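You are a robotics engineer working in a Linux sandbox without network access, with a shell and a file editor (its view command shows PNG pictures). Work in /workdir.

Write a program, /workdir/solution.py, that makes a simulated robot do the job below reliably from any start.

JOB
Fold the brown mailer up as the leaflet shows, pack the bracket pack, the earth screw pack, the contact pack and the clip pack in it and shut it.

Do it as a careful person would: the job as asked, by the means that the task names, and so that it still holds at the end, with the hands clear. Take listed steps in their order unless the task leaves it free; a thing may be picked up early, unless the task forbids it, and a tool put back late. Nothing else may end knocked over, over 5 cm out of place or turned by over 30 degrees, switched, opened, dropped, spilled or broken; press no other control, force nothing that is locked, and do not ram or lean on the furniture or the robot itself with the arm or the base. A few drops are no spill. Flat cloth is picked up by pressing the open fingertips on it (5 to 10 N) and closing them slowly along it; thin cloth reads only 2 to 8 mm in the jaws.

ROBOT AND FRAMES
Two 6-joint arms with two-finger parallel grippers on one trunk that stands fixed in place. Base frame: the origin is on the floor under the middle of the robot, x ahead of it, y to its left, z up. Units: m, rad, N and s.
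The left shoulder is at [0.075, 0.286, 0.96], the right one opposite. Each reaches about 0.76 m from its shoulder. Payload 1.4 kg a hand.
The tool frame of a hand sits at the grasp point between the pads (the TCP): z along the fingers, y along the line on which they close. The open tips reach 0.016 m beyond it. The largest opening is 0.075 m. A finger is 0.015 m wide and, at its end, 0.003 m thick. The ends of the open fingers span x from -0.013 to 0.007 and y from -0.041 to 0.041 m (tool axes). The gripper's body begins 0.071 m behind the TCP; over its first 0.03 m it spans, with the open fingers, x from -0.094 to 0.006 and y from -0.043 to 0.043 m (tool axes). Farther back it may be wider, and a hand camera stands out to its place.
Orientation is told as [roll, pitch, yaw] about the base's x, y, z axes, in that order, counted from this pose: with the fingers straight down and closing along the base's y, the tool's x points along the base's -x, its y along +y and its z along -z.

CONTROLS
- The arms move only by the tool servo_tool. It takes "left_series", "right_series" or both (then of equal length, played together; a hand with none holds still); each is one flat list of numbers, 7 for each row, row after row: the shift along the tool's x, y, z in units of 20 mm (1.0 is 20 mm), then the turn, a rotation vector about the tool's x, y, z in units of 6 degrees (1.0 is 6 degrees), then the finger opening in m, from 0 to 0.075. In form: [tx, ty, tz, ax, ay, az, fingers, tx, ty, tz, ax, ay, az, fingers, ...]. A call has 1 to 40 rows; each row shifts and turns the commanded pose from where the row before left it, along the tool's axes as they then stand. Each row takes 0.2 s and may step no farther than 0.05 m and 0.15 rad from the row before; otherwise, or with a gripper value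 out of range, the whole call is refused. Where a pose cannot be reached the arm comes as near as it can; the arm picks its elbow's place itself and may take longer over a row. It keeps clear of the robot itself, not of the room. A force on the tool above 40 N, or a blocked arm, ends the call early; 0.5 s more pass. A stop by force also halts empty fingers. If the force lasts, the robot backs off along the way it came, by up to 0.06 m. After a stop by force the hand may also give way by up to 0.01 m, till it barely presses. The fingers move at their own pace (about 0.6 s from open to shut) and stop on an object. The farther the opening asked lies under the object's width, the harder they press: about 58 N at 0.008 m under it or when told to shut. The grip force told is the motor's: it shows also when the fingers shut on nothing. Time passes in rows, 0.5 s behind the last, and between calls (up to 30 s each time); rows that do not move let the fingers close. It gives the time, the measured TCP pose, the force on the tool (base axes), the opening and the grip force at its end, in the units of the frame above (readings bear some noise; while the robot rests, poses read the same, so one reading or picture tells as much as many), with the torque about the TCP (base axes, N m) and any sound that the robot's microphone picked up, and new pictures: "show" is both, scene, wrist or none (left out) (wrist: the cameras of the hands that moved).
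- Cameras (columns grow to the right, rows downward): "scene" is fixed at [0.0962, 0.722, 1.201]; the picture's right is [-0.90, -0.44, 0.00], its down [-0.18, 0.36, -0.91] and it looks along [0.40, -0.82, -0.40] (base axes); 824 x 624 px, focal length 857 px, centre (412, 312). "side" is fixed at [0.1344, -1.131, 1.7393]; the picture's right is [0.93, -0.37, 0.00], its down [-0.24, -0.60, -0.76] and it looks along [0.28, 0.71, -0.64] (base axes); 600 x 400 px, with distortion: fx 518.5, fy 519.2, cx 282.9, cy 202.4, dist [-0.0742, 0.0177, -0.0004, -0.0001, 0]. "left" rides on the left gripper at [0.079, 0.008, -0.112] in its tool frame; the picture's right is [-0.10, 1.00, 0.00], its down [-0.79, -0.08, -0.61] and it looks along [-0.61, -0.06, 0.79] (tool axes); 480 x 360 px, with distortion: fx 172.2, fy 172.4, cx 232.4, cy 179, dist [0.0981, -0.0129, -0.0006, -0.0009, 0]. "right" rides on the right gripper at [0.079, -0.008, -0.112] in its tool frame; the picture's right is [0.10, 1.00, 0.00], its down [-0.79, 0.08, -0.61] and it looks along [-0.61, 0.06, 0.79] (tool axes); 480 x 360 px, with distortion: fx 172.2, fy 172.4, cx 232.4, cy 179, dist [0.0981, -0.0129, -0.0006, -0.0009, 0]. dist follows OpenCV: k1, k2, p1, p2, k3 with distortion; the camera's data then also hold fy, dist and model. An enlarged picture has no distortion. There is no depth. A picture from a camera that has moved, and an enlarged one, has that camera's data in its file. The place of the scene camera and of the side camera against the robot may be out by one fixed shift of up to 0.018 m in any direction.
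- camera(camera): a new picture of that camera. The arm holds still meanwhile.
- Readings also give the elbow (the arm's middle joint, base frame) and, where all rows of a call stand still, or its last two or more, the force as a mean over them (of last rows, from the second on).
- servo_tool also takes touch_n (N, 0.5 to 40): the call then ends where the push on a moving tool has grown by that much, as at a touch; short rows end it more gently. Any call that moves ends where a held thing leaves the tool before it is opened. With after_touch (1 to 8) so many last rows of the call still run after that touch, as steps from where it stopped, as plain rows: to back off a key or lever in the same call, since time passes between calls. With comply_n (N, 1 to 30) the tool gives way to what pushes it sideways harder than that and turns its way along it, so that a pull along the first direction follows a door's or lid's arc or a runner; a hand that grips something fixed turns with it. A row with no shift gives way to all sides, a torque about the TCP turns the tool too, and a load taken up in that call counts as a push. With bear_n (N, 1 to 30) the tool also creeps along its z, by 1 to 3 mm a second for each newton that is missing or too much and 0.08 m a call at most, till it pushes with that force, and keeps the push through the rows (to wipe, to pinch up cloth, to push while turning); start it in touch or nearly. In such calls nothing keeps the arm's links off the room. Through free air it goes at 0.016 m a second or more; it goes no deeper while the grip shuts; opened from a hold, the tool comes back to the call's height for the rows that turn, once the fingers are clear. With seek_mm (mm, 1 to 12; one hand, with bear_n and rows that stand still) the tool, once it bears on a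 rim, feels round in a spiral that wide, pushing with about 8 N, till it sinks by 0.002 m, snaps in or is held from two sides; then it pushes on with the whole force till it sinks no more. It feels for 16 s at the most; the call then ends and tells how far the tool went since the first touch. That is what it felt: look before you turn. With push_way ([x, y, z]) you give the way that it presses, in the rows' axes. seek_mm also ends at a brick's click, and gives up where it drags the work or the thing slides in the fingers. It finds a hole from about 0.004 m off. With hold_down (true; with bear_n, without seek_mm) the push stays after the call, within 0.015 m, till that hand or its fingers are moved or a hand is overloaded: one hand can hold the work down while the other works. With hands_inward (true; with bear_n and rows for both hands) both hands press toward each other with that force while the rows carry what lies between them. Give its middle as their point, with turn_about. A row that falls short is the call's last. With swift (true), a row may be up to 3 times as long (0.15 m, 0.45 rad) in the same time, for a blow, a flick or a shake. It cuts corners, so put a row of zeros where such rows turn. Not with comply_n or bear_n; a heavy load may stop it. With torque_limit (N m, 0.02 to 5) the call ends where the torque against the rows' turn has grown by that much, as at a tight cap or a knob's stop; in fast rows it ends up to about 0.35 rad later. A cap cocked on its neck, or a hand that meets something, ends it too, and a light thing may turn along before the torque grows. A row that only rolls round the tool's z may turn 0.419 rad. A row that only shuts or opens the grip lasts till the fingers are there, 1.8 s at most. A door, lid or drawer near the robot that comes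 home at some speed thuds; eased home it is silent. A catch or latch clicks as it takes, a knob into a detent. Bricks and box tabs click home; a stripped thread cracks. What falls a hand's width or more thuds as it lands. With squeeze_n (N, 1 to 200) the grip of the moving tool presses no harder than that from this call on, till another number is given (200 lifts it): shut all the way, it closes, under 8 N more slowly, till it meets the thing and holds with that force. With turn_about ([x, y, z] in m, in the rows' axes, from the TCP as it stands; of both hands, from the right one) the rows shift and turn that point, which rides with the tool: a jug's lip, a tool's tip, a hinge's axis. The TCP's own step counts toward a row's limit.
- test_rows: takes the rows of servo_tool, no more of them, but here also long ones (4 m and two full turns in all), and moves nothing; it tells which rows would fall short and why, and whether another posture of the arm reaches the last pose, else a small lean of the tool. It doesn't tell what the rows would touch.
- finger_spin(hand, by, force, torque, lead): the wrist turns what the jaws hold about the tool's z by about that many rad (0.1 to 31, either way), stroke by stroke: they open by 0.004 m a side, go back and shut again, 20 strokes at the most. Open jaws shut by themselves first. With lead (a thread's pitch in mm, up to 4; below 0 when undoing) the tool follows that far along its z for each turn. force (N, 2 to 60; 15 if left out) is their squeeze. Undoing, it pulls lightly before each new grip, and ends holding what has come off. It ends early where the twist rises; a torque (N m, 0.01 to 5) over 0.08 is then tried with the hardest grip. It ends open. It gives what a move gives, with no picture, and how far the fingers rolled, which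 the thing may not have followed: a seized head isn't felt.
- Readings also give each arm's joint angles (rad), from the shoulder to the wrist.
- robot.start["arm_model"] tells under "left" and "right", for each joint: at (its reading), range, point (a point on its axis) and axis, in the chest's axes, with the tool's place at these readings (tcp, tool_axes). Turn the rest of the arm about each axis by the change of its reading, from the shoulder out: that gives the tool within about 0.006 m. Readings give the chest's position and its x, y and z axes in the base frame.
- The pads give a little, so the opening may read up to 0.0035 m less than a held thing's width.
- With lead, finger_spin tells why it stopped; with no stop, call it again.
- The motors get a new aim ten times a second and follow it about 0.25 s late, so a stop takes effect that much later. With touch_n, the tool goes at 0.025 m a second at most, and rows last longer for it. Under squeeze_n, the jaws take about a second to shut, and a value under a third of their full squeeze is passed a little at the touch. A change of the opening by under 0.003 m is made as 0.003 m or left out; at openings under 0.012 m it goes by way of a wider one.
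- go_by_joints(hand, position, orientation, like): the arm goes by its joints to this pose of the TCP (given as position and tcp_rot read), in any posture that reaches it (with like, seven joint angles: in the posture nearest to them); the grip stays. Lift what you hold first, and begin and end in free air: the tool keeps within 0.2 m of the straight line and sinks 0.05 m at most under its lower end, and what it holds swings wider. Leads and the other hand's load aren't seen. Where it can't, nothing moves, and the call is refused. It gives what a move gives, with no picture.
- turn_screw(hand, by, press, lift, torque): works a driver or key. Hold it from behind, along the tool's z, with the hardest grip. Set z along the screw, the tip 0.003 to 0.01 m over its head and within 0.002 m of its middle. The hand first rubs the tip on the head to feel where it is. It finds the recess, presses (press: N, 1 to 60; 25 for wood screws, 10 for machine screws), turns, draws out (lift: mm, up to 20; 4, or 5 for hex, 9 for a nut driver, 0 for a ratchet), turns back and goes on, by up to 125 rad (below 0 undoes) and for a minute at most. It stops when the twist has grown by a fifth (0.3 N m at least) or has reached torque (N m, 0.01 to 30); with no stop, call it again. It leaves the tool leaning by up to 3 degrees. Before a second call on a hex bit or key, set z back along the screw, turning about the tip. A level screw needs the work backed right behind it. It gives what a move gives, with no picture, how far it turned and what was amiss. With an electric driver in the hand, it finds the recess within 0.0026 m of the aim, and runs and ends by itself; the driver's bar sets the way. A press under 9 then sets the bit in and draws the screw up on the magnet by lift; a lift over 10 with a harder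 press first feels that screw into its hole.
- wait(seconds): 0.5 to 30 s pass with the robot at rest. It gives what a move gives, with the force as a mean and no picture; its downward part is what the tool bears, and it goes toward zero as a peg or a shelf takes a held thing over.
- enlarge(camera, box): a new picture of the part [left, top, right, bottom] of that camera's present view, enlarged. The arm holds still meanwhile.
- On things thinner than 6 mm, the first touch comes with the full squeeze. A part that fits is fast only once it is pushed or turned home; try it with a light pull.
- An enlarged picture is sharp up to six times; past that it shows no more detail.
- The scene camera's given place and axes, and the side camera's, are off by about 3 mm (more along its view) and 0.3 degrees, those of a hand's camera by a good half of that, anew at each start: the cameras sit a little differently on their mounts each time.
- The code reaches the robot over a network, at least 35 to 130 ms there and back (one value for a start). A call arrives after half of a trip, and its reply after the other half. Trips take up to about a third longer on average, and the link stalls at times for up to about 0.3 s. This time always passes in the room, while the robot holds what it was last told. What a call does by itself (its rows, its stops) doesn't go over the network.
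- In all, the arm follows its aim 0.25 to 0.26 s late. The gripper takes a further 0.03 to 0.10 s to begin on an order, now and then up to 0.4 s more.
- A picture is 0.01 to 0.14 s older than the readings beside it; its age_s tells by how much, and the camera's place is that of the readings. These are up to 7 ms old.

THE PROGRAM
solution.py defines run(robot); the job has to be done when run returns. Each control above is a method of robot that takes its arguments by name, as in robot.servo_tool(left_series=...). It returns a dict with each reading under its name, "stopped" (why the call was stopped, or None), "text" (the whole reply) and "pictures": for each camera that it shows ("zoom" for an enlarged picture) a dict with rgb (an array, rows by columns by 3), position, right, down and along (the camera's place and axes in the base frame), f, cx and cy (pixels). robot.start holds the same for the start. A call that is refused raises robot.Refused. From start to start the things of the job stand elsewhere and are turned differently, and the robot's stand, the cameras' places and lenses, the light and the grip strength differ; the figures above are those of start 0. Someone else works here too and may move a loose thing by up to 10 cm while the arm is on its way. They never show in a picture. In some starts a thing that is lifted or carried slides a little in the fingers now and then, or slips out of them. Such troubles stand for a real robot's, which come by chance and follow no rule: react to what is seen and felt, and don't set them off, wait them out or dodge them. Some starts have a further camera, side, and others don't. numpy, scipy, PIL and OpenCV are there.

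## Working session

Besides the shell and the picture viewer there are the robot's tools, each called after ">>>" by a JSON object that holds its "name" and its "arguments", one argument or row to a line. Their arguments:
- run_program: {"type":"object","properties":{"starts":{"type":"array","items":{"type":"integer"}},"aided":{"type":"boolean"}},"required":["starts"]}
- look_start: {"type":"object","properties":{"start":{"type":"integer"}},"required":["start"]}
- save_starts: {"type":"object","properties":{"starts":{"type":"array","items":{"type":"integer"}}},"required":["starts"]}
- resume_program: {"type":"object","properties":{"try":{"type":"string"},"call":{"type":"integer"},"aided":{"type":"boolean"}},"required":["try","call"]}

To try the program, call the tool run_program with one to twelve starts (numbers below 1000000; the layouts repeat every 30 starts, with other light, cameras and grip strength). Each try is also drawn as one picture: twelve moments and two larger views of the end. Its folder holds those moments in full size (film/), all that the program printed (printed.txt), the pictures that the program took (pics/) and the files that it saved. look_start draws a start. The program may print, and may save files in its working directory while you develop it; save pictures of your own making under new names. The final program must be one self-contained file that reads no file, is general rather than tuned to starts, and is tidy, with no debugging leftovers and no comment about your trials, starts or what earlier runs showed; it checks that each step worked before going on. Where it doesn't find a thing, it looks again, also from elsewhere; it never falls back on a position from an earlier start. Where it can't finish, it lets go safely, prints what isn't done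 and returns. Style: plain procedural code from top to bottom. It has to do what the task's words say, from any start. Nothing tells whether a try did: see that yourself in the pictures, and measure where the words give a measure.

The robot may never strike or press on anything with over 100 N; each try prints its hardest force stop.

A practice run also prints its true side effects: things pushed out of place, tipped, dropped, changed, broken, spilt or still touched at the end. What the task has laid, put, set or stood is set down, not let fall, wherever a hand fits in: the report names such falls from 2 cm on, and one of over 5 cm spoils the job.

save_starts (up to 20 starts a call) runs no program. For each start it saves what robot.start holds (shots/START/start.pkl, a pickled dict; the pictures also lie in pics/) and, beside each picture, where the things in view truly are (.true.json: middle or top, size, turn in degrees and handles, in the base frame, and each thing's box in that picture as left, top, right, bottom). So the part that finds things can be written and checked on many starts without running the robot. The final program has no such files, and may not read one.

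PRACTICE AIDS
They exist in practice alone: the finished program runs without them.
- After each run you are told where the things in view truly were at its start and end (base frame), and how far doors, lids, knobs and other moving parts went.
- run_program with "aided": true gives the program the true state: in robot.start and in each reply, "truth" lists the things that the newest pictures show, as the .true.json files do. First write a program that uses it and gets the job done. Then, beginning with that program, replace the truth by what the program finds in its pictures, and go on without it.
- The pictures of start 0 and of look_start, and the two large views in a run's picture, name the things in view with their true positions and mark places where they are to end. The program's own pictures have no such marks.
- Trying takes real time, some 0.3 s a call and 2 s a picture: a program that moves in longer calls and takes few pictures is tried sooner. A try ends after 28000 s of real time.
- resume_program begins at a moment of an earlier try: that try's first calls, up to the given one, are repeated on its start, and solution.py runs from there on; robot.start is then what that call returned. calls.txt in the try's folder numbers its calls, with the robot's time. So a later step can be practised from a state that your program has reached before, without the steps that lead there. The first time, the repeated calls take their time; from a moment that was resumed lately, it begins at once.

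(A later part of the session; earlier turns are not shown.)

```bash
cd /workdir; cat src/a_model.py src/c_move.py
```

```text
import cv2
import numpy as np
from scipy.optimize import least_squares
from scipy.spatial.distance import cdist
from scipy.spatial.transform import Rotation

HANDS = ('left', 'right')
SIDE = {'left': 1, 'right': -1}
OTHER = {'left': 'right', 'right': 'left'}
DOWN = np.diag([-1.0, 1.0, -1.0])
TABLE = 0.740
TABLE_DEPTH = 0.55
OPEN = 0.075
G = {}
ARM = {}


class Stuck(Exception):
    """A step could not be done."""


# ---------------------------------------------------------------- geometry

def cos(deg):
    return np.cos(np.radians(deg))


def sin(deg):
    return np.sin(np.radians(deg))


def expr(v):
    return cv2.Rodrigues(np.asarray(v, float))[0]


def logr(R):
    return Rotation.from_matrix(R).as_rotvec()


def rx(deg):
    return expr([np.radians(deg), 0, 0])


def ry(deg):
    return expr([0, np.radians(deg), 0])


def rz(deg):
    return expr([0, 0, np.radians(deg)])


def wrapped(deg, period=360):
    return (deg + period / 2) % period - period / 2


def square(M):
    u, _, v = np.linalg.svd(np.array(M, float).T)
    return u @ v


# ---------------------------------------------------------------- the mailer
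# Box frame, in mm: origin under the middle of the base, x towards the lid, y to the left.

def rect(x0, x1, y0, y1):
    return [(x0, y0), (x1, y0), (x1, y1), (x0, y1)]


def die_cut():
    """Each panel of the flat blank: parent, point and axis of its crease, outline."""
    tuck = [(244.2, 87), (282, 87), (293, 84), (301, 76), (304, 65)]
    cut = {'base': (None, (0, 0), (0, 0, 1), rect(-61.5, 61.5, -103.2, 103.2)),
           'front wall': ('base', (-61.5, 0), (0, 1, 0), rect(-124.6, -61.5, -100, 100)),
           'back wall': ('base', (61.5, 0), (0, -1, 0), rect(61.5, 124.6, -100, 100)),
           'lid': ('back wall', (124.6, 0), (0, -1, 0), rect(124.6, 244.2, -92.3, 92.3)),
           'tuck flap': ('lid', (244.2, 0), (0, -1, 0), tuck + [(x, -y) for x, y in tuck[::-1]])}
    ear = [(65.5, 100), (122.8, 100), (121, 134), (107.5, 156.8), (69, 156.8), (65.5, 153)]
    wing = [(127, 92.2), (131, 106), (141, 120), (158, 133.5), (180, 146), (220.5, 146), (238.5, 92.2)]
    for h, g in SIDE.items():
        for name, parent, y0, outline in (
                ('front ear', 'front wall', 100, [(-x, y) for x, y in ear]),
                ('back ear', 'back wall', 100, ear),
                ('outer wall', 'base', 103.2, rect(-63.5, 63.5, 103.2, 166.3)),
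                ('wall top', h + ' outer wall', 166.3, rect(-59.5, 59.5, 166.3, 173)),
                ('inner wall', h + ' wall top', 173, [(-59.5, 173), (59.5, 173), (56, 233.5), (-56, 233.5)]),
                ('lid wing', 'lid', 92.2, wing)):
            cut[h + ' ' + name] = (parent, (0, g * y0), (g, 0, 0), [(x, g * y) for x, y in outline])
    return cut


PANELS = die_cut()

# The estimate X (covariance G['cov']): the base's x, y and yaw, the angle of each crease, and for each
# arm its joint offsets, its shift, its camera's mount and the slack left at its latest picture.
BOX = [0, 1, 2]
CREASE = {name: 2 + i for i, name in enumerate(PANELS) if i}
FIRST = {h: 19 + 21 * i for i, h in enumerate(HANDS)}
ARM_SIGMA = np.repeat([0.035, 0.035, 0.012, 0.0012, 0.003, 0.0006, 0.002], 3)
X = np.zeros(61)


def frames(x):
    """For each panel the rotation and shift that take its flat mid-plane (m) to the base frame."""
    out = {'base': (expr([0, 0, x[2]]), np.array([x[0], x[1], TABLE + 0.0015]))}
    for name, i in CREASE.items():
        parent, point, axis, _ = PANELS[name]
        R, t = out[parent]
        Q, c = expr(np.multiply(axis, x[i])), np.array([*point, 0]) / 1000
        out[name] = R @ Q, t + R @ (c - Q @ c)
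    return out


def angle(name):
    return np.degrees(X[CREASE[name]])


def box_axes():
    return expr([0, 0, X[2]])


def to_world(xyz):
    return np.array([X[0], X[1], TABLE]) + box_axes() @ xyz / 1000


def to_box(p):
    return (p - [X[0], X[1], TABLE]) @ box_axes() * 1000


# ---------------------------------------------------------------- the arms

JOINTS = [0, 1, 3, 4, 5, 6]
STIFFNESS = np.array([80, 80, 80, 10, 10, 10.0])
LAG = np.array([8, 27, 16, 24, 21, 15]) * 1e-3
PLAY = np.array([3, 2, 1, 3, 2.5, 3]) * 1e-3


def load_arms(start):
    chest = np.array(start['chest position'])
    for h in HANDS:
        m = start['arm_model'][h]
        axis = np.array(m['axis'])[JOINTS]
        ARM[h] = dict(at=np.array(m['at'])[JOINTS], range=np.array(m['range'])[JOINTS],
                      point=np.array(m['point'])[JOINTS] + chest, tcp=np.array(m['tcp']) + chest,
                      axis=axis / np.linalg.norm(axis, axis=1)[:, None], R=square(m['tool_axes']))


def fk(h, q, more=False):
    """Tool pose at these joint angles; with more, also the Jacobian and the joints' places."""
    a = ARM[h]
    R, t, axes, points = np.eye(3), np.zeros(3), [], []
    for w, c, d in zip(a['axis'], a['point'], q - a['at']):
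        axes.append(R @ w)
        points.append(R @ c + t)
        Q = expr(w * d)
        R, t = R @ Q, t + R @ (c - Q @ c)
    p = R @ a['tcp'] + t
    if not more:
        return p, R @ a['R']
    axes, points = np.array(axes), np.array(points)
    return p, R @ a['R'], np.vstack([np.cross(axes, p - points).T, axes.T]), points


def ik(h, p, R, q, spare=0.0):
    """Joint angles near q for a tool pose, keeping spare rad off the joints' ends, and how far they fall short."""
    low, high = ARM[h]['range'].T + spare * np.array([[1, 1, 5, 1, 1, 1], [-1] * 6])
    q = np.clip(q, low, high)
    for _ in range(60):
        p0, R0, J, _ = fk(h, q, True)
        e = np.r_[p - p0, 0.1 * logr(R @ R0.T)]
        J[3:] *= 0.1
        pull = J.T @ e
        J[:, ((q <= low) & (pull < 0)) | ((q >= high) & (pull > 0))] = 0
        d = np.linalg.solve(J.T @ J + (1e-6 + 0.01 * e @ e) * np.eye(6), J.T @ e)
        q = np.clip(q + d / max(1, np.abs(d).max() / 0.3), low, high)
        if np.abs(d).max() < 2e-5:
            break
    return q, np.linalg.norm(e)


def read(h):
    r = G['last']
    return np.array(r[h + '_position'], float), Rotation.from_euler('xyz', r[h + '_tcp_rot']).as_matrix() @ DOWN


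def motor(h):
    return ik(h, *read(h), np.array(G['last'][h + '_joint angles'])[JOINTS])[0]


def opening(h):
    return min(OPEN, G['last'][h + '_gripper_width'])


def true_pose(h, q, x=X):
    """Where the tool really is at these motor angles."""
    e = x[FIRST[h]:]
    p, R = fk(h, q + e[:6] - PLAY * ARM[h]['way'])
    return p + e[6:9] + e[15:18], expr(e[18:21]) @ R


def motor_for(h, p, R, q):
    e = X[FIRST[h]:]
    slack = e[:6] - PLAY * ARM[h]['way']
    q, short = ik(h, p - e[6:9] - e[15:18], expr(-e[18:21]) @ R, q + slack, 0.07)
    return q - slack, short


def where(h):
    return true_pose(h, motor(h))


def aim(h):
    return true_pose(h, ARM[h]['q'])


def call(name, **args):
    reply = getattr(G['robot'], name)(**args)
    G['last'].update(reply)
    G['clicks'] = G.get('clicks', 0) + sum(line.count('click') for line in reply['text'].splitlines() if 'heard' in line)
    return reply


def begin(robot):
    G.update(robot=robot, last=dict(robot.start))
    load_arms(robot.start)
    X[:] = 0
    X[0] = 0.4
    G['cov'] = np.diag(np.r_[0.1, 0.1, 1.0, [0.003] * 16, ARM_SIGMA, ARM_SIGMA] ** 2)
    for h, a in ARM.items():
        a.update(cmd=read(h), sure=False, q=motor(h), home=motor(h), way=np.zeros(6), bias=np.zeros(6), lag=LAG, load=np.zeros(6), push=np.zeros(4),
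                 w=min(OPEN, robot.start[h + '_gripper_width']))


# ---------------------------------------------------------------- moving
# A waypoint is (position, rotation, opening, push). The push is a force (N, base axes) at a fingertip,
# followed by that tip's place across the tool; it is made by aiming the soft joints beyond the pose.

NO_PUSH = np.zeros(4)


def between(a, b, n):
    turn = logr(a[1].T @ b[1])
    return [(a[0] + (b[0] - a[0]) * i / n, a[1] @ expr(turn * i / n)) for i in range(1, n + 1)]


def steps_between(a, b, step, turn):
    return int(np.ceil(max(np.linalg.norm(b[0] - a[0]) / step, np.linalg.norm(logr(a[1].T @ b[1])) / turn, 1)))


def send(commands, **options):
    """Plays each hand's list of commanded (position, rotation, opening). Tells whether it ran to its end."""
    rows, poses = {h: [] for h in commands}, {h: [ARM[h]['cmd']] for h in commands}
    for i in range(max(map(len, commands.values()))):
        goal = {h: c[min(i, len(c) - 1)] for h, c in commands.items()}
        n = max(steps_between(poses[h][-1], goal[h], 0.048, 0.145) for h in commands)
        for h in commands:
            for p, R in between(poses[h][-1], goal[h], n):
                p0, R0 = poses[h][-1]
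                rows[h].append([*((p - p0) @ R0 / 0.02), *(logr(R0.T @ R) / np.radians(6)), goal[h][2]])
                poses[h].append((p, R))
    for i in range(0, len(rows[h]), 40):
        reply = call('servo_tool', **{h + '_series': np.ravel(rows[h][i:i + 40]).tolist() for h in commands}, **options)
        if reply['stopped'] or 'out of reach' in reply['text'] or 'short by' in reply['text']:
            G['stop'] = reply['text']
            for h in HANDS if reply['stopped'] else commands:
                ARM[h].update(cmd=read(h), sure=False)
            for h in commands:
                ARM[h].update(q=motor(h), way=np.zeros(6), load=np.zeros(6), push=NO_PUSH)
            return False
        for h in commands:
            ARM[h]['cmd'] = poses[h][i:i + 41][-1]
    return True


def command(h):
    """The pose to ask for, so that the arm gets to its aim against its friction and pushes as wanted."""
    a = ARM[h]
    _, R, J, _ = fk(h, a['q'], True)
    force = a['push'][:3]
    torque = J.T @ np.r_[force, np.cross(R @ (-0.002, a['push'][3], 0.016), force)]
    return (*fk(h, a['q'] + a['lag'] * a['way'] + a['bias'] + a['load'] + torque / STIFFNESS), a['w'])


def plan(h, waypoints, step, turn, unload=False):
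    a = ARM[h]
    path, last = [], (*aim(h), a['w'], a['push'])
    for b in waypoints:
        n = max(steps_between(last, b, step, turn), int(np.ceil(np.linalg.norm(b[3] - last[3]) / 4)))
        path += [(p, R, b[2], last[3] + (b[3] - last[3]) * (i + 1) / n) for i, (p, R) in enumerate(between(last, b, n))]
        last = b
    commands, load = [], a['load']
    for i, (p, R, w, push) in enumerate(path):
        q, short = motor_for(h, p, R, a['q'])
        G['short'] = max(G.get('short', 0), short)
        a.update(way=np.clip(a['way'] + (q - a['q']) / 0.003, -1, 1), q=q, w=w, push=push)
        if unload:
            a['load'] = load * (1 - (i + 1) / len(path))
        commands.append(command(h))
    return commands


def go(h, *waypoints, step=0.03, turn=0.13, unload=False, still=0, **options):
    commands = plan(h, waypoints, step, turn, unload)
    return send({h: commands + commands[-1:] * still}, **options)


def go_both(waypoints, step=0.03, turn=0.13, **options):
    return send({h: plan(h, w, step, turn) for h, w in waypoints.items()}, **options)


def settle_command(h):
    """A stop resets the commanded pose; a move by the joints, in free air, makes it known again."""
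    p, R = ARM[h]['cmd']
    try:
        call('go_by_joints', hand=h, position=p.tolist(), like=G['last'][h + '_joint angles'],
             orientation=Rotation.from_matrix(R @ DOWN).as_euler('xyz').tolist())
        ARM[h].update(sure=True, bias=np.zeros(6))
    except G['robot'].Refused:
        pass


def learn(h):
    """Learns from where the tool has come to rest, in free air, how far each joint trails its command."""
    a = ARM[h]
    error = np.clip(a['q'] - motor(h), -0.015, 0.015) * (np.abs(a['way']) > 0.9)
    a['bias'] = np.clip(a['bias'] + 0.3 * error, -0.015, 0.015)
    a['lag'] = np.clip(a['lag'] + 0.3 * error * a['way'], 0.3 * LAG, 1.7 * LAG)


def reach(h, *waypoints, step=0.03, tolerance=1.0):
    """Goes through free air and eases in at the last waypoint, to within tolerance (m) if it can."""
    a = ARM[h]
    if not a['sure'] and go(h, waypoints[0], step=step):
        settle_command(h)
    commands = plan(h, waypoints, step, 0.13)
    before = commands[-2] if len(commands) > 1 else a['cmd']
    ease = between(before, commands[-1], 10)
    if not send({h: commands[:-1] + [(*ease[i], a['w']) for i in (5, 8, 9, 9)]}):
        return False
    learn(h)
    for _ in range(4):
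        if np.linalg.norm(where(h)[0] - aim(h)[0]) < tolerance:
            break
        error = a['q'] - motor(h)
        a['way'] = np.where(np.abs(error) > 0.003, np.sign(error), a['way'])
        send({h: [command(h)] * 2})
        learn(h)
    return True


def follow(h, waypoints, limit=6, step=0.015, tries=1):
    """Goes from waypoint to waypoint against a load, adding up to limit newtons to keep to them."""
    a = ARM[h]
    for waypoint in waypoints:
        for _ in range(tries):
            if not go(h, waypoint, step=step):
                return False
            load = a['load'] + 0.7 * (a['q'] - motor(h))
            J = fk(h, a['q'], True)[2][:3]
            force = np.linalg.norm(np.linalg.solve(J / STIFFNESS @ J.T, J @ load))
            a['load'] = load * min(1, limit / (force + 1e-6))
            note('follow %.1f' % force, h)
            if np.linalg.norm(where(h)[0] - aim(h)[0]) < 0.004:
                break
    return True


def lean(h, roll, pitch, yaw):
    """A tool rotation told in the box frame for the left hand; the right hand's is its mirror image."""
    return box_axes() @ rx(SIDE[h] * roll) @ ry(pitch) @ rz(SIDE[h] * yaw) @ DOWN


def pitched(h, pitch, roll, yaw):
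    """Like lean, but the hand is rolled sideways first and then pitched."""
    return box_axes() @ ry(pitch) @ rx(SIDE[h] * roll) @ rz(SIDE[h] * yaw) @ DOWN


def tip(h, finger, w):
    return np.array([-0.002, SIDE[h] * finger * (w / 2 + 0.0015), 0.015])


def spot(h, xyz, turn, w=0.0, finger=0, push=(0, 0, 0)):
    """The waypoint that puts a fingertip (finger 1 or -1; 0 is midway) at xyz, mirrored for the right hand."""
    mirror = np.array([1, SIDE[h], 1])
    R = turn if np.ndim(turn) == 2 else lean(h, *turn)
    t = tip(h, finger, w)
    corner = 0.004 * abs(R[2, 0]) + 0.0015 * abs(R[2, 1])
    return to_world(mirror * xyz) + (0, 0, corner) - R @ t, R, w, np.r_[box_axes() @ (mirror * push), t[1]]


def tip_place(h, finger=0):
    p, R = where(h)
    return to_box(p + R @ tip(h, finger, G['last'][h + '_gripper_width'])) * (1, SIDE[h], 1)


def press(h, xy, turn, w=0.0, force=22, above=80):
    """Holds the card down on the table."""
    reach(h, spot(h, (*xy, above), turn, w), spot(h, (*xy, 14), turn, w), tolerance=0.003)
    go(h, spot(h, (*xy, 1), turn, w), step=0.004)
    ARM[h]['q'] = motor(h)
    go(h, (*aim(h), w, np.array([0, 0, -force, 0])))


def let_go(h, back=0.06, up=0.0):
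    (p, R), w = aim(h), ARM[h]['w']
    go(h, (p, R, w, NO_PUSH), (p + (0, 0, 0.012), R, w, NO_PUSH), (p - back * R[:, 2] + (0, 0, 0.012 + up), R, w, NO_PUSH))


def fixed(h, xyz, turn=(0, 0, 0)):
    """A waypoint told in the base frame for the left hand, with open fingers."""
    g = SIDE[h]
    return np.multiply(xyz, (1, g, 1)), rx(g * turn[0]) @ ry(turn[1]) @ rz(g * turn[2]) @ DOWN, OPEN, NO_PUSH


def parked(h):
    return fixed(h, (0.3, 0.36, 0.98))


def swing(h, waypoint):
    """Waypoints along the straight line to this one, on which the hand turns the way that its joints allow."""
    p, q = aim(h)[0], ARM[h]['q']
    goal = motor_for(h, *waypoint[:2], ARM[h]['home'])[0]
    return [(p + s * (waypoint[0] - p), true_pose(h, q + s * (goal - q))[1], *waypoint[2:]) for s in (0.25, 0.5, 0.75)] + [waypoint]


def park(h):
    go(h, *swing(h, parked(h)))


def peek(h, xyz=(-50, 170, 130), turn=(-15, -10, -30)):
    """Looks at the mailer, which may have shifted, from this place; failing that, from farther off."""
    disturb(6, 3)
    for place, way in ((xyz, turn), ((-70, 190, 200), (-20, -25, -25)), ((-110, 200, 280), (0, -15, -20))):
        reach(h, *swing(h, spot(h, place, way, OPEN)))
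        if look(h):
            return
    raise Stuck('the mailer is not seen in the shape expected')


# Balls (x, y, z and radius in mm, tool axes) that cover the hand with its camera, and each of its fingers.
HAND_BALLS = [(86, 0, -123, 24), (-44, 0, -120, 32), (-44, 0, -180, 40)] + [(x, y, -80, 24) for x in (-15, -73) for y in (-26, 26)]
FINGER_BALLS = [(-2, 2, 10, 5), (-10, 4, -8, 11), (-28, 10, -42, 22)]


def room(waypoint, points):
    """How far (m) the hand stays from these points, the robot's body, the table, the wall and the leaflet's corner."""
    p, R, w, _ = waypoint
    balls = np.array(HAND_BALLS + [(x, g * (y + 500 * w), z, r) for x, y, z, r in FINGER_BALLS for g in (1, -1)]) / 1000
    centres = p + balls[:, :3] @ R.T
    x, y, z = centres.T
    wall = G['front'] + TABLE_DEPTH
    gaps = [cdist(centres, points).min(1), np.hypot(np.maximum(x - 0.175, 0), np.maximum(np.abs(z - 0.85) - 0.045, 0)),
            np.where(balls[:, 3] > 0.02, z - TABLE, 1), wall - x, np.maximum(wall - 0.17 + 0.25 * (z - TABLE) - x, y + 0.12)]
    return (np.min(gaps, 0) - balls[:, 3]).min()


def ease(h, waypoints, points):
    """1 where the hand gets through these waypoints with room and joint travel to spare; 0 or less where it doesn't."""
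    low, high = ARM[h]['range'].T
    q, least = ARM[h]['home'], min(1, min(room(waypoint, points) for waypoint in waypoints) / 0.012)
    for p, R, _, _ in waypoints:
        if least > -1:
            q, short = motor_for(h, p, R, q)
            least = min(least, ((np.minimum(q - low, high - q) - (0, 0, 0.3, 0, 0, 0)).min() - 0.06) / 0.25 - 100 * short)
    return least
```

```bash
cd /workdir; cat src/b_see.py
```

```text
# ---------------------------------------------------------------- seeing

REACHES = (30, 22, 15, 10, 6, 4, 3, 3)
FINGER = [[(x, y, z) for x in (-9, 6) for y in (-2, 6) for z in (17,)] + [(x, y, -12) for x in (-30, 7) for y in (-2, 12)],
          [(x, y, -12) for x in (-30, 7) for y in (-2, 12)] + [(x, y, -47) for x in (-60, 8) for y in (-2, 27)],
          [(x, y, -47) for x in (-60, 8) for y in (-2, 27)] + [(x, y, -72) for x in (-96, 8) for y in (-40, 32)]]


def project(view, points):
    """Pixels of points given in the camera's own axes."""
    return points[..., :2] / np.maximum(points[..., 2:], 0.005) * view['f'] + view['centre']


def fill(mask, pixels):
    hull = cv2.convexHull(np.clip(pixels, -4000, 4000).astype(np.float32))
    cv2.fillConvexPoly(mask, np.round(hull * 4).astype(np.int32), 1, shift=2)


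def sample(image, pixels):
    flat = pixels.reshape(-1, pixels.shape[-2], 2).astype(np.float32)
    return cv2.remap(image.astype(np.float32), flat[..., 0], flat[..., 1], cv2.INTER_LINEAR).reshape(pixels.shape[:-1])


def camera_pose(view, x):
    h = view['hand']
    p, R = true_pose(h, view['q'], x)
    e = x[FIRST[h]:]
    return p + R @ (view['mount'][0] + e[9:12]), R @ view['mount'][1] @ expr(e[12:15])


def robot_mask(view):
    """The pixels that the robot's own hands and forearms may cover."""
    mask = np.zeros(view['rgb'].shape[:2], np.uint8)
    c, C = camera_pose(view, X)
    ball = np.array([(x, y, z) for x in (-1, 0, 1) for y in (-1, 0, 1) for z in (-1, 0, 1) if x or y or z])
    ball = ball / np.linalg.norm(ball, axis=1)[:, None]
    for h in HANDS:
        q = motor(h)
        p, R = true_pose(h, q)
        half = 500 * G['last'][h + '_gripper_width']
        parts = [p + np.add(piece, (0, half, 0)) * (1, g, 1) / 1000 @ R.T for piece in FINGER for g in (1, -1)]
        parts.append(p + np.array([(x, y, z) for x in (-96, 10) for y in (-50, 50) for z in (-70, -112)]) / 1000 @ R.T)
        if h != view['hand']:
            joints = fk(h, q, True)[3]
            wrist, lens = p + R @ (-0.044, 0, -0.17), p + R @ (0.086, 0, -0.12)
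            for a, b, r in ((wrist, lens, 0.03), (wrist, joints[3], 0.07), (joints[3], joints[2], 0.06), (joints[2], joints[1], 0.06)):
                parts.append(np.vstack([a + r * ball, b + r * ball]))
        for part in parts:
            inside = (part - c) @ C
            if (inside[:, 2] > 0.005).sum() > 2:
                fill(mask, project(view, inside[inside[:, 2] > 0.005]))
    return mask


def make_view(pic, h):
    """A picture without distortion or colour cast, with a map of what is card (+1) and what is not (-1)."""
    f, centre = np.array([pic['f'], pic.get('fy') or pic['f']]), np.array([pic['cx'], pic['cy']]) - 0.5
    lens = np.array([[f[0], 0, centre[0]], [0, f[1], centre[1]], [0, 0, 1]])
    rgb = cv2.undistort(pic['rgb'].astype(np.float32) + 0.01, lens, np.array(pic.get('dist', np.zeros(5))))
    blank = np.pad(rgb[1:-1, 1:-1, 0] == 0, 1, constant_values=True)
    some = rgb[::3, ::3].reshape(-1, 3)
    total = some.sum(1) + 1
    warmth = (some[:, 0] - some[:, 2]) / total
    white = (total > np.percentile(total, 55)) & (some.max(1) < 250)
    white &= warmth < np.percentile(warmth[white], 8) + 0.04
    rgb /= np.median(some[white], 0)
    p, R = read(h)
    mount = (pic['position'] - p) @ R, R.T @ square([pic['right'], pic['down'], pic['along']])
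    view = dict(rgb=rgb, f=f, centre=centre, hand=h, q=motor(h), mount=mount)
    view['hidden'] = cv2.dilate(robot_mask(view) | blank, np.ones((5, 5), np.uint8)) > 0
    smooth = cv2.GaussianBlur(rgb, (0, 0), 0.8)
    light = smooth.mean(2)
    warmth = (smooth[..., 0] - smooth[..., 2]) / (light + 0.05)
    card = np.clip((warmth - 0.25) / 0.1, -1, 1)
    card[(light < 0.12) | (warmth > 1.15) | (view['hidden'] & (card < 0.9))] = 0
    gy, gx = np.gradient(np.log(light + 0.05))
    view.update(card=card, brown=rgb[..., 0] - rgb[..., 2], hsv=cv2.cvtColor(smooth, cv2.COLOR_RGB2HSV),
                slopes=[cv2.GaussianBlur(g, (0, 0), 1.0) for g in (gx * gx, gx * gy, gy * gy)])
    return view


def outline_points():
    """Points along the cut edges and creases: panel number, place, tangent and outward normal (m)."""
    rows = []
    for k, (_, _, _, outline) in enumerate(PANELS.values()):
        corners = np.array(outline, float)
        for a, b in zip(corners, np.roll(corners, -1, 0)):
            length = np.linalg.norm(b - a)
            t = (b - a) / length
            n = np.array([t[1], -t[0]])
            n *= np.sign(n @ (a - corners.mean(0)))
            count = max(1, int(length / 5))
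            rows += [(k, *(a + t * (2 + (length - 4) * (i + 0.5) / count)) / 1000, 0, *t, 0, *n, 0) for i in range(count)]
    rows = np.array(rows)
    return rows[:, 0].astype(int), rows[:, 1:4], rows[:, 4:7], rows[:, 7:]


def inner_points():
    """Points spread over the panels: panel number and place (m)."""
    grid = np.array([(x, y, 0) for x in range(-117, 305, 18) for y in range(-225, 235, 18)]) / 1000
    panel, index = np.nonzero([(grid @ normals.T < offsets).all(1) for normals, offsets in BOUNDS])
    return panel, grid[index]


EDGE_PANEL, EDGE_POINT, EDGE_ALONG, EDGE_OUT = outline_points()
BOUNDS = [(EDGE_OUT[EDGE_PANEL == k], (EDGE_OUT * EDGE_POINT).sum(1)[EDGE_PANEL == k]) for k in range(len(PANELS))]
INNER_PANEL, INNER_POINT = inner_points()
SLABS = [np.array([(x, y, z) for x, y in p[3] for z in (-1.5, 1.5)]) / 1000 for p in PANELS.values()]


def panels_in(view, x):
    """Rotation and shift of each panel in the camera's axes."""
    c, C = camera_pose(view, x)
    poses = frames(x).values()
    return np.array([C.T @ R for R, _ in poses]), np.array([(t - c) @ C for _, t in poses])


def silhouette(view, x):
    mask = np.zeros(view['card'].shape, np.uint8)
    for slab, R, t in zip(SLABS, *panels_in(view, x)):
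        points = slab @ R.T + t
        if points[:, 2].max() > 0.02:
            fill(mask, project(view, points))
    return mask


def placed(R, t, panel, points):
    return np.einsum('nij,nj->ni', R[panel], points) + t[panel]


def edge_pixels(view, x, panel, points):
    inside = placed(*panels_in(view, x), panel, points)
    return project(view, inside), inside[:, 2]


def find_edges(view, x, reach):
    """Where the mailer's silhouette is seen, within reach pixels of where x puts it."""
    R, t = panels_in(view, x)
    facing = -np.sign((R[:, :, 2] * t).sum(1))
    points = EDGE_POINT + np.outer(facing[EDGE_PANEL], (0, 0, 0.0015))
    uv, depth = edge_pixels(view, x, EDGE_PANEL, points)
    along, out = (edge_pixels(view, x, EDGE_PANEL, points + 0.001 * d)[0] - uv for d in (EDGE_ALONG, EDGE_OUT))
    normal = along[:, ::-1] * (1, -1) / (np.linalg.norm(along, axis=1)[:, None] + 1e-9)
    normal *= np.sign((normal * out).sum(1))[:, None]
    steps = np.arange(-reach - 4, reach + 4.1, 0.5)
    line = uv[:, None] + steps[:, None] * normal[:, None]
    model = sample(silhouette(view, x), uv[:, None] + np.array([-2, 4, 7])[:, None] * normal[:, None])
    expected = (depth > 0.03) & (model[:, 0] > 0.5) & (model[:, 1:].max(1) < 0.5)
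    card, brown = sample(view['card'], line), sample(view['brown'], line)
    span = max(6, reach)
    sums = np.cumsum(np.pad(card, ((0, 0), (span + 1, span))), 1)
    n = len(steps)
    split = (2 * sums[:, span:span + n] - sums[:, :n] - sums[:, 2 * span:2 * span + n]) / (2 * span)
    i = np.arange(len(uv))
    j = 8 + (split - 0.1 * (steps / reach) ** 2)[:, 8:-8].argmax(1)
    near = j[:, None] + np.arange(-6, 4)
    drop = brown[i[:, None], near - 2] - brown[i[:, None], near + 2]
    weight = np.maximum(drop - 0.5 * drop.max(1)[:, None], 0) + 1e-9
    offset = (steps[near] * weight).sum(1) / weight.sum(1)
    clear = sample(view['hidden'], line)[i[:, None], j[:, None] + np.arange(-2, 8)].max(1) < 0.5
    found = expected & clear & (split[i, j] > 0.6)
    expected &= np.abs(card[:, n // 2 - 8:n // 2 + 9]).mean(1) > 0.6
    return EDGE_PANEL[found], points[found], normal[found], (uv + offset[:, None] * normal)[found], expected.sum()


def fit(view, x, reaches):
    """Refines x on the silhouette. Gives x, its covariance and the share of the visible outline that it explains."""
    h = view['hand']
    free = list(range(19)) + list(range(FIRST[h], FIRST[h] + 21))
    prior = np.linalg.inv(G['cov'])
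    x = x.copy()
    for reach in reaches:
        panel, points, normal, target, expected = find_edges(view, x, reach)
        if len(panel) < 12:
            return x, G['cov'], 0
        miss = ((edge_pixels(view, x, panel, points)[0] - target) * normal).sum(1)
        J = np.zeros((len(miss), len(x)))
        for k in free:
            nudged = x.copy()
            nudged[k] += 1e-5
            J[:, k] = (((edge_pixels(view, nudged, panel, points)[0] - target) * normal).sum(1) - miss) / 1e-5
        step = np.zeros(len(x))
        for scale in (1.0, 0.5, 0.3, 0.3):
            weight = 1 / (1 + ((miss + J @ step) / (scale * reach)) ** 2) ** 2 / (0.4 * reach) ** 2
            H = prior + J.T @ (J * weight[:, None])
            step = np.linalg.solve(H, prior @ (X - x) - J.T @ (weight * miss))
        x += step
    return x, np.linalg.inv(H), (np.abs(miss + J @ step) < 1.5).sum() / max(expected, len(miss), 60)


def forget(indices, sigma, value=None):
    """Drops what is known of these parts of the estimate."""
    G['cov'][indices, :] = G['cov'][:, indices] = 0
    G['cov'][indices, indices] = np.square(sigma)
    if value is not None:
        X[indices] = value


def disturb(mm, deg):
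    G['cov'][BOX, BOX] += np.square([mm / 1000, mm / 1000, np.radians(deg)])


def expect(name, deg, sigma):
    forget([CREASE[name]], np.radians(sigma), np.radians(deg))


def covered(points, R, t):
    """Which of these points (in the camera's axes) lie behind a panel."""
    hidden = np.zeros(len(points), bool)
    for (normals, offsets), axes, origin in zip(BOUNDS, R, t):
        eye, local = -origin @ axes, (points - origin) @ axes
        beyond = np.flatnonzero(local[:, 2] * np.sign(eye[2]) < -0.002)
        hit = eye + (local[beyond] - eye) * (eye[2] / (eye[2] - local[beyond, 2:]))
        hidden[beyond] |= (hit @ normals.T < offsets).all(1)
    return hidden


def evidence(view, x):
    """How well the picture bears out x: card within its silhouette and contrast across its visible edges."""
    R, t = panels_in(view, x)
    points = placed(R, t, EDGE_PANEL, EDGE_POINT)
    uv = project(view, points)
    du, dv = (project(view, placed(R, t, EDGE_PANEL, EDGE_POINT + 0.005 * EDGE_ALONG)) - uv).T
    a, b, c = (sample(slope, uv) for slope in view['slopes'])
    length = np.hypot(du, dv) + 1e-9
    across, along = a * dv * dv - 2 * b * du * dv + c * du * du, a * du * du + 2 * b * du * dv + c * dv * dv
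    contrast = np.sqrt(np.maximum(across - along / 2, 0)) / length
    visible = ~covered(points, R, t) & (points[:, 2] > 0.03) & (sample(~view['hidden'], uv) > 0.5)
    edges = ((contrast / (contrast + 0.04) - 0.4) * np.minimum(length, 8))[visible].sum()
    return edges + 0.06 * view['card'][silhouette(view, x) > 0].sum()


def scan(view, x, name):
    """Tries a crease at all angles, and puts the one that the picture bears out into x and into the estimate."""
    i, degs, scores = CREASE[name], np.arange(-30, 130, 2.0), []
    for deg in degs:
        x[i] = np.radians(deg)
        scores.append(evidence(view, x) - 3 * np.log1p((x[i] - X[i]) ** 2 / G['cov'][i, i]))
    weights = np.exp((scores - max(scores)) / 1.5) * (np.abs(degs - degs[np.argmax(scores)]) < 15)
    best = np.average(degs, weights=weights)
    expect(name, best, np.hypot(1.5, np.average((degs - best) ** 2, weights=weights) ** 0.5))
    x[i] = X[i]


def search(view, spread, turn):
    """Looks for the mailer up to spread (m) and turn (degrees) from where it was, and makes that the estimate."""
    c, C = camera_pose(view, X)
    R, t = panels_in(view, X)
    points = placed(R, t, INNER_PANEL, INNER_POINT)
    weight = ~covered(points, R, t) * np.abs((R[INNER_PANEL, :, 2] * points).sum(1)) / np.linalg.norm(points, axis=1)
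    points = points @ C.T + c - (X[0], X[1], 0)
    steps = np.arange(-spread, spread + 0.001, 0.0125)
    places = np.array([(X[0] + dx, X[1] + dy, 0) for dx in steps for dy in steps])
    tries = []
    for deg in np.arange(-turn, turn + 1, 6):
        scores = sample(view['card'], project(view, (points @ rz(deg).T + places[:, None] - c) @ C)) @ weight
        tries.append((scores.max(), *places[scores.argmax(), :2], X[2] + np.radians(deg)))
    forget(BOX, (0.05, 0.05, 0.2))
    fits = []
    for _, *place in sorted(tries, reverse=True)[:5]:
        X[BOX] = place
        fits.append(fit(view, X, REACHES)[0])
    X[BOX] = max(fits, key=lambda x: evidence(view, x))[BOX]
    X[2] = (X[2] + np.pi) % (2 * np.pi) - np.pi


def study(view, spread=0.125, turn=42):
    """Updates the estimate from one wrist picture; tells whether the picture fits it."""
    slack = list(range(FIRST[view['hand']] + 15, FIRST[view['hand']] + 21))
    forget(slack, ARM_SIGMA[15:], 0)
    before = X.copy(), G['cov'].copy()
    doubtful = [name for name, i in CREASE.items() if G['cov'][i, i] > np.radians(3.5) ** 2]
    for afresh in (False, True)[:1 + (spread > 0)]:
        if afresh:
            search(view, spread, turn)
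        x, cov, share = fit(view, X, REACHES)
        if doubtful:
            for name in doubtful:
                scan(view, x, name)
            x, cov, share = fit(view, x, REACHES[3:])
        surprise = (x - X) @ np.linalg.solve(G['cov'], x - X)
        G['share'], G['surprise'] = share, surprise  # dev
        if share > 0.6 and surprise < 150:
            X[:], G['cov'] = x, cov
            return True
        X[:], G['cov'] = before[0], before[1].copy()
    return False


def look(h, **search_range):
    G['view'] = make_view(call('camera', camera=h)['pictures'][h], h)
    return study(G['view'], **search_range)


def table_front(view):
    """The x of the table's front edge, where its neutral top ends against the reddish floor."""
    c, C = camera_pose(view, X)
    xs, ys = np.arange(0.14, 0.38, 0.004), np.arange(-0.5, 0.5, 0.005)
    uv = project(view, (np.array([[(x, y, TABLE) for y in ys] for x in xs]) - c) @ C)
    red, green, blue = (np.log(sample(view['rgb'][..., i], uv) + 0.02) for i in range(3))
    bare = (sample(~view['hidden'], uv) > 0.99) & (sample(view['hsv'][..., 1], uv) < 0.25)
    floor = np.clip((red + blue) / 2 - green - 0.02, -0.02, 0.02) * bare
    return xs[np.cumsum(floor.sum(1)).argmax()]


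def on_level(view, pixel, z):
    """The point at height z that a pixel shows."""
    c, C = camera_pose(view, X)
    ray = C @ np.r_[(pixel - view['centre']) / view['f'], 1]
    return c + ray * (z - c[2]) / min(ray[2], -1e-3)


def blobs(view, hues):
    """The pixels of each patch of strong colour within these hues, the largest first."""
    hue, strength, light = view['hsv'].transpose(2, 0, 1)
    mask = ((hue - hues[0]) % 360 < hues[1] - hues[0]) & ((strength > 0.3) | (strength * light > 0.09)) & (light > 0.08)
    count, labels = cv2.connectedComponents(cv2.dilate(mask.astype(np.uint8), np.ones((3, 3), np.uint8)))
    cores = np.bincount(labels[mask & (strength > (0.42 if hues[0] > 90 else 0.6))], minlength=count)
    return [np.argwhere(mask & (labels == k))[:, ::-1] for k in np.argsort(-cores)[:3] if cores[k] > 8]


def fit_block(view, pixels, size):
    """Fits a block of this size (mm), lying on the table, into a patch's outline.

    Gives its x, y and yaw (degrees), the misfit (pixels) and the share of the outline that nothing hides."""
    c, C = camera_pose(view, X)
    ways = np.array([(cos(deg), sin(deg)) for deg in range(0, 360, 10)])
    extent = pixels @ ways.T
    clear = sample(~view['hidden'], pixels[extent.argmax(0)] + ways) > 0.99
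    corners = np.array([(x, y, z) for x in (-0.5, 0.5) for y in (-0.5, 0.5) for z in (0, 1)]) * size / 1000

    def miss(place):
        uv = project(view, (corners @ rz(place[2]).T + (*place[:2], TABLE) - c) @ C)
        beyond = (uv @ ways.T).max(0) - extent.max(0) - 0.3
        return np.where(clear | (beyond < 0), beyond, 0.05 * beyond)

    x, y, _ = on_level(view, pixels.mean(0), TABLE + size[2] / 2000)
    best = min((least_squares(miss, (x, y, yaw), x_scale=(0.01, 0.01, 20)) for yaw in (10, 55, 100, 145)), key=lambda r: r.cost)
    return best.x, np.sqrt(np.mean(best.fun ** 2)), clear.mean()
```

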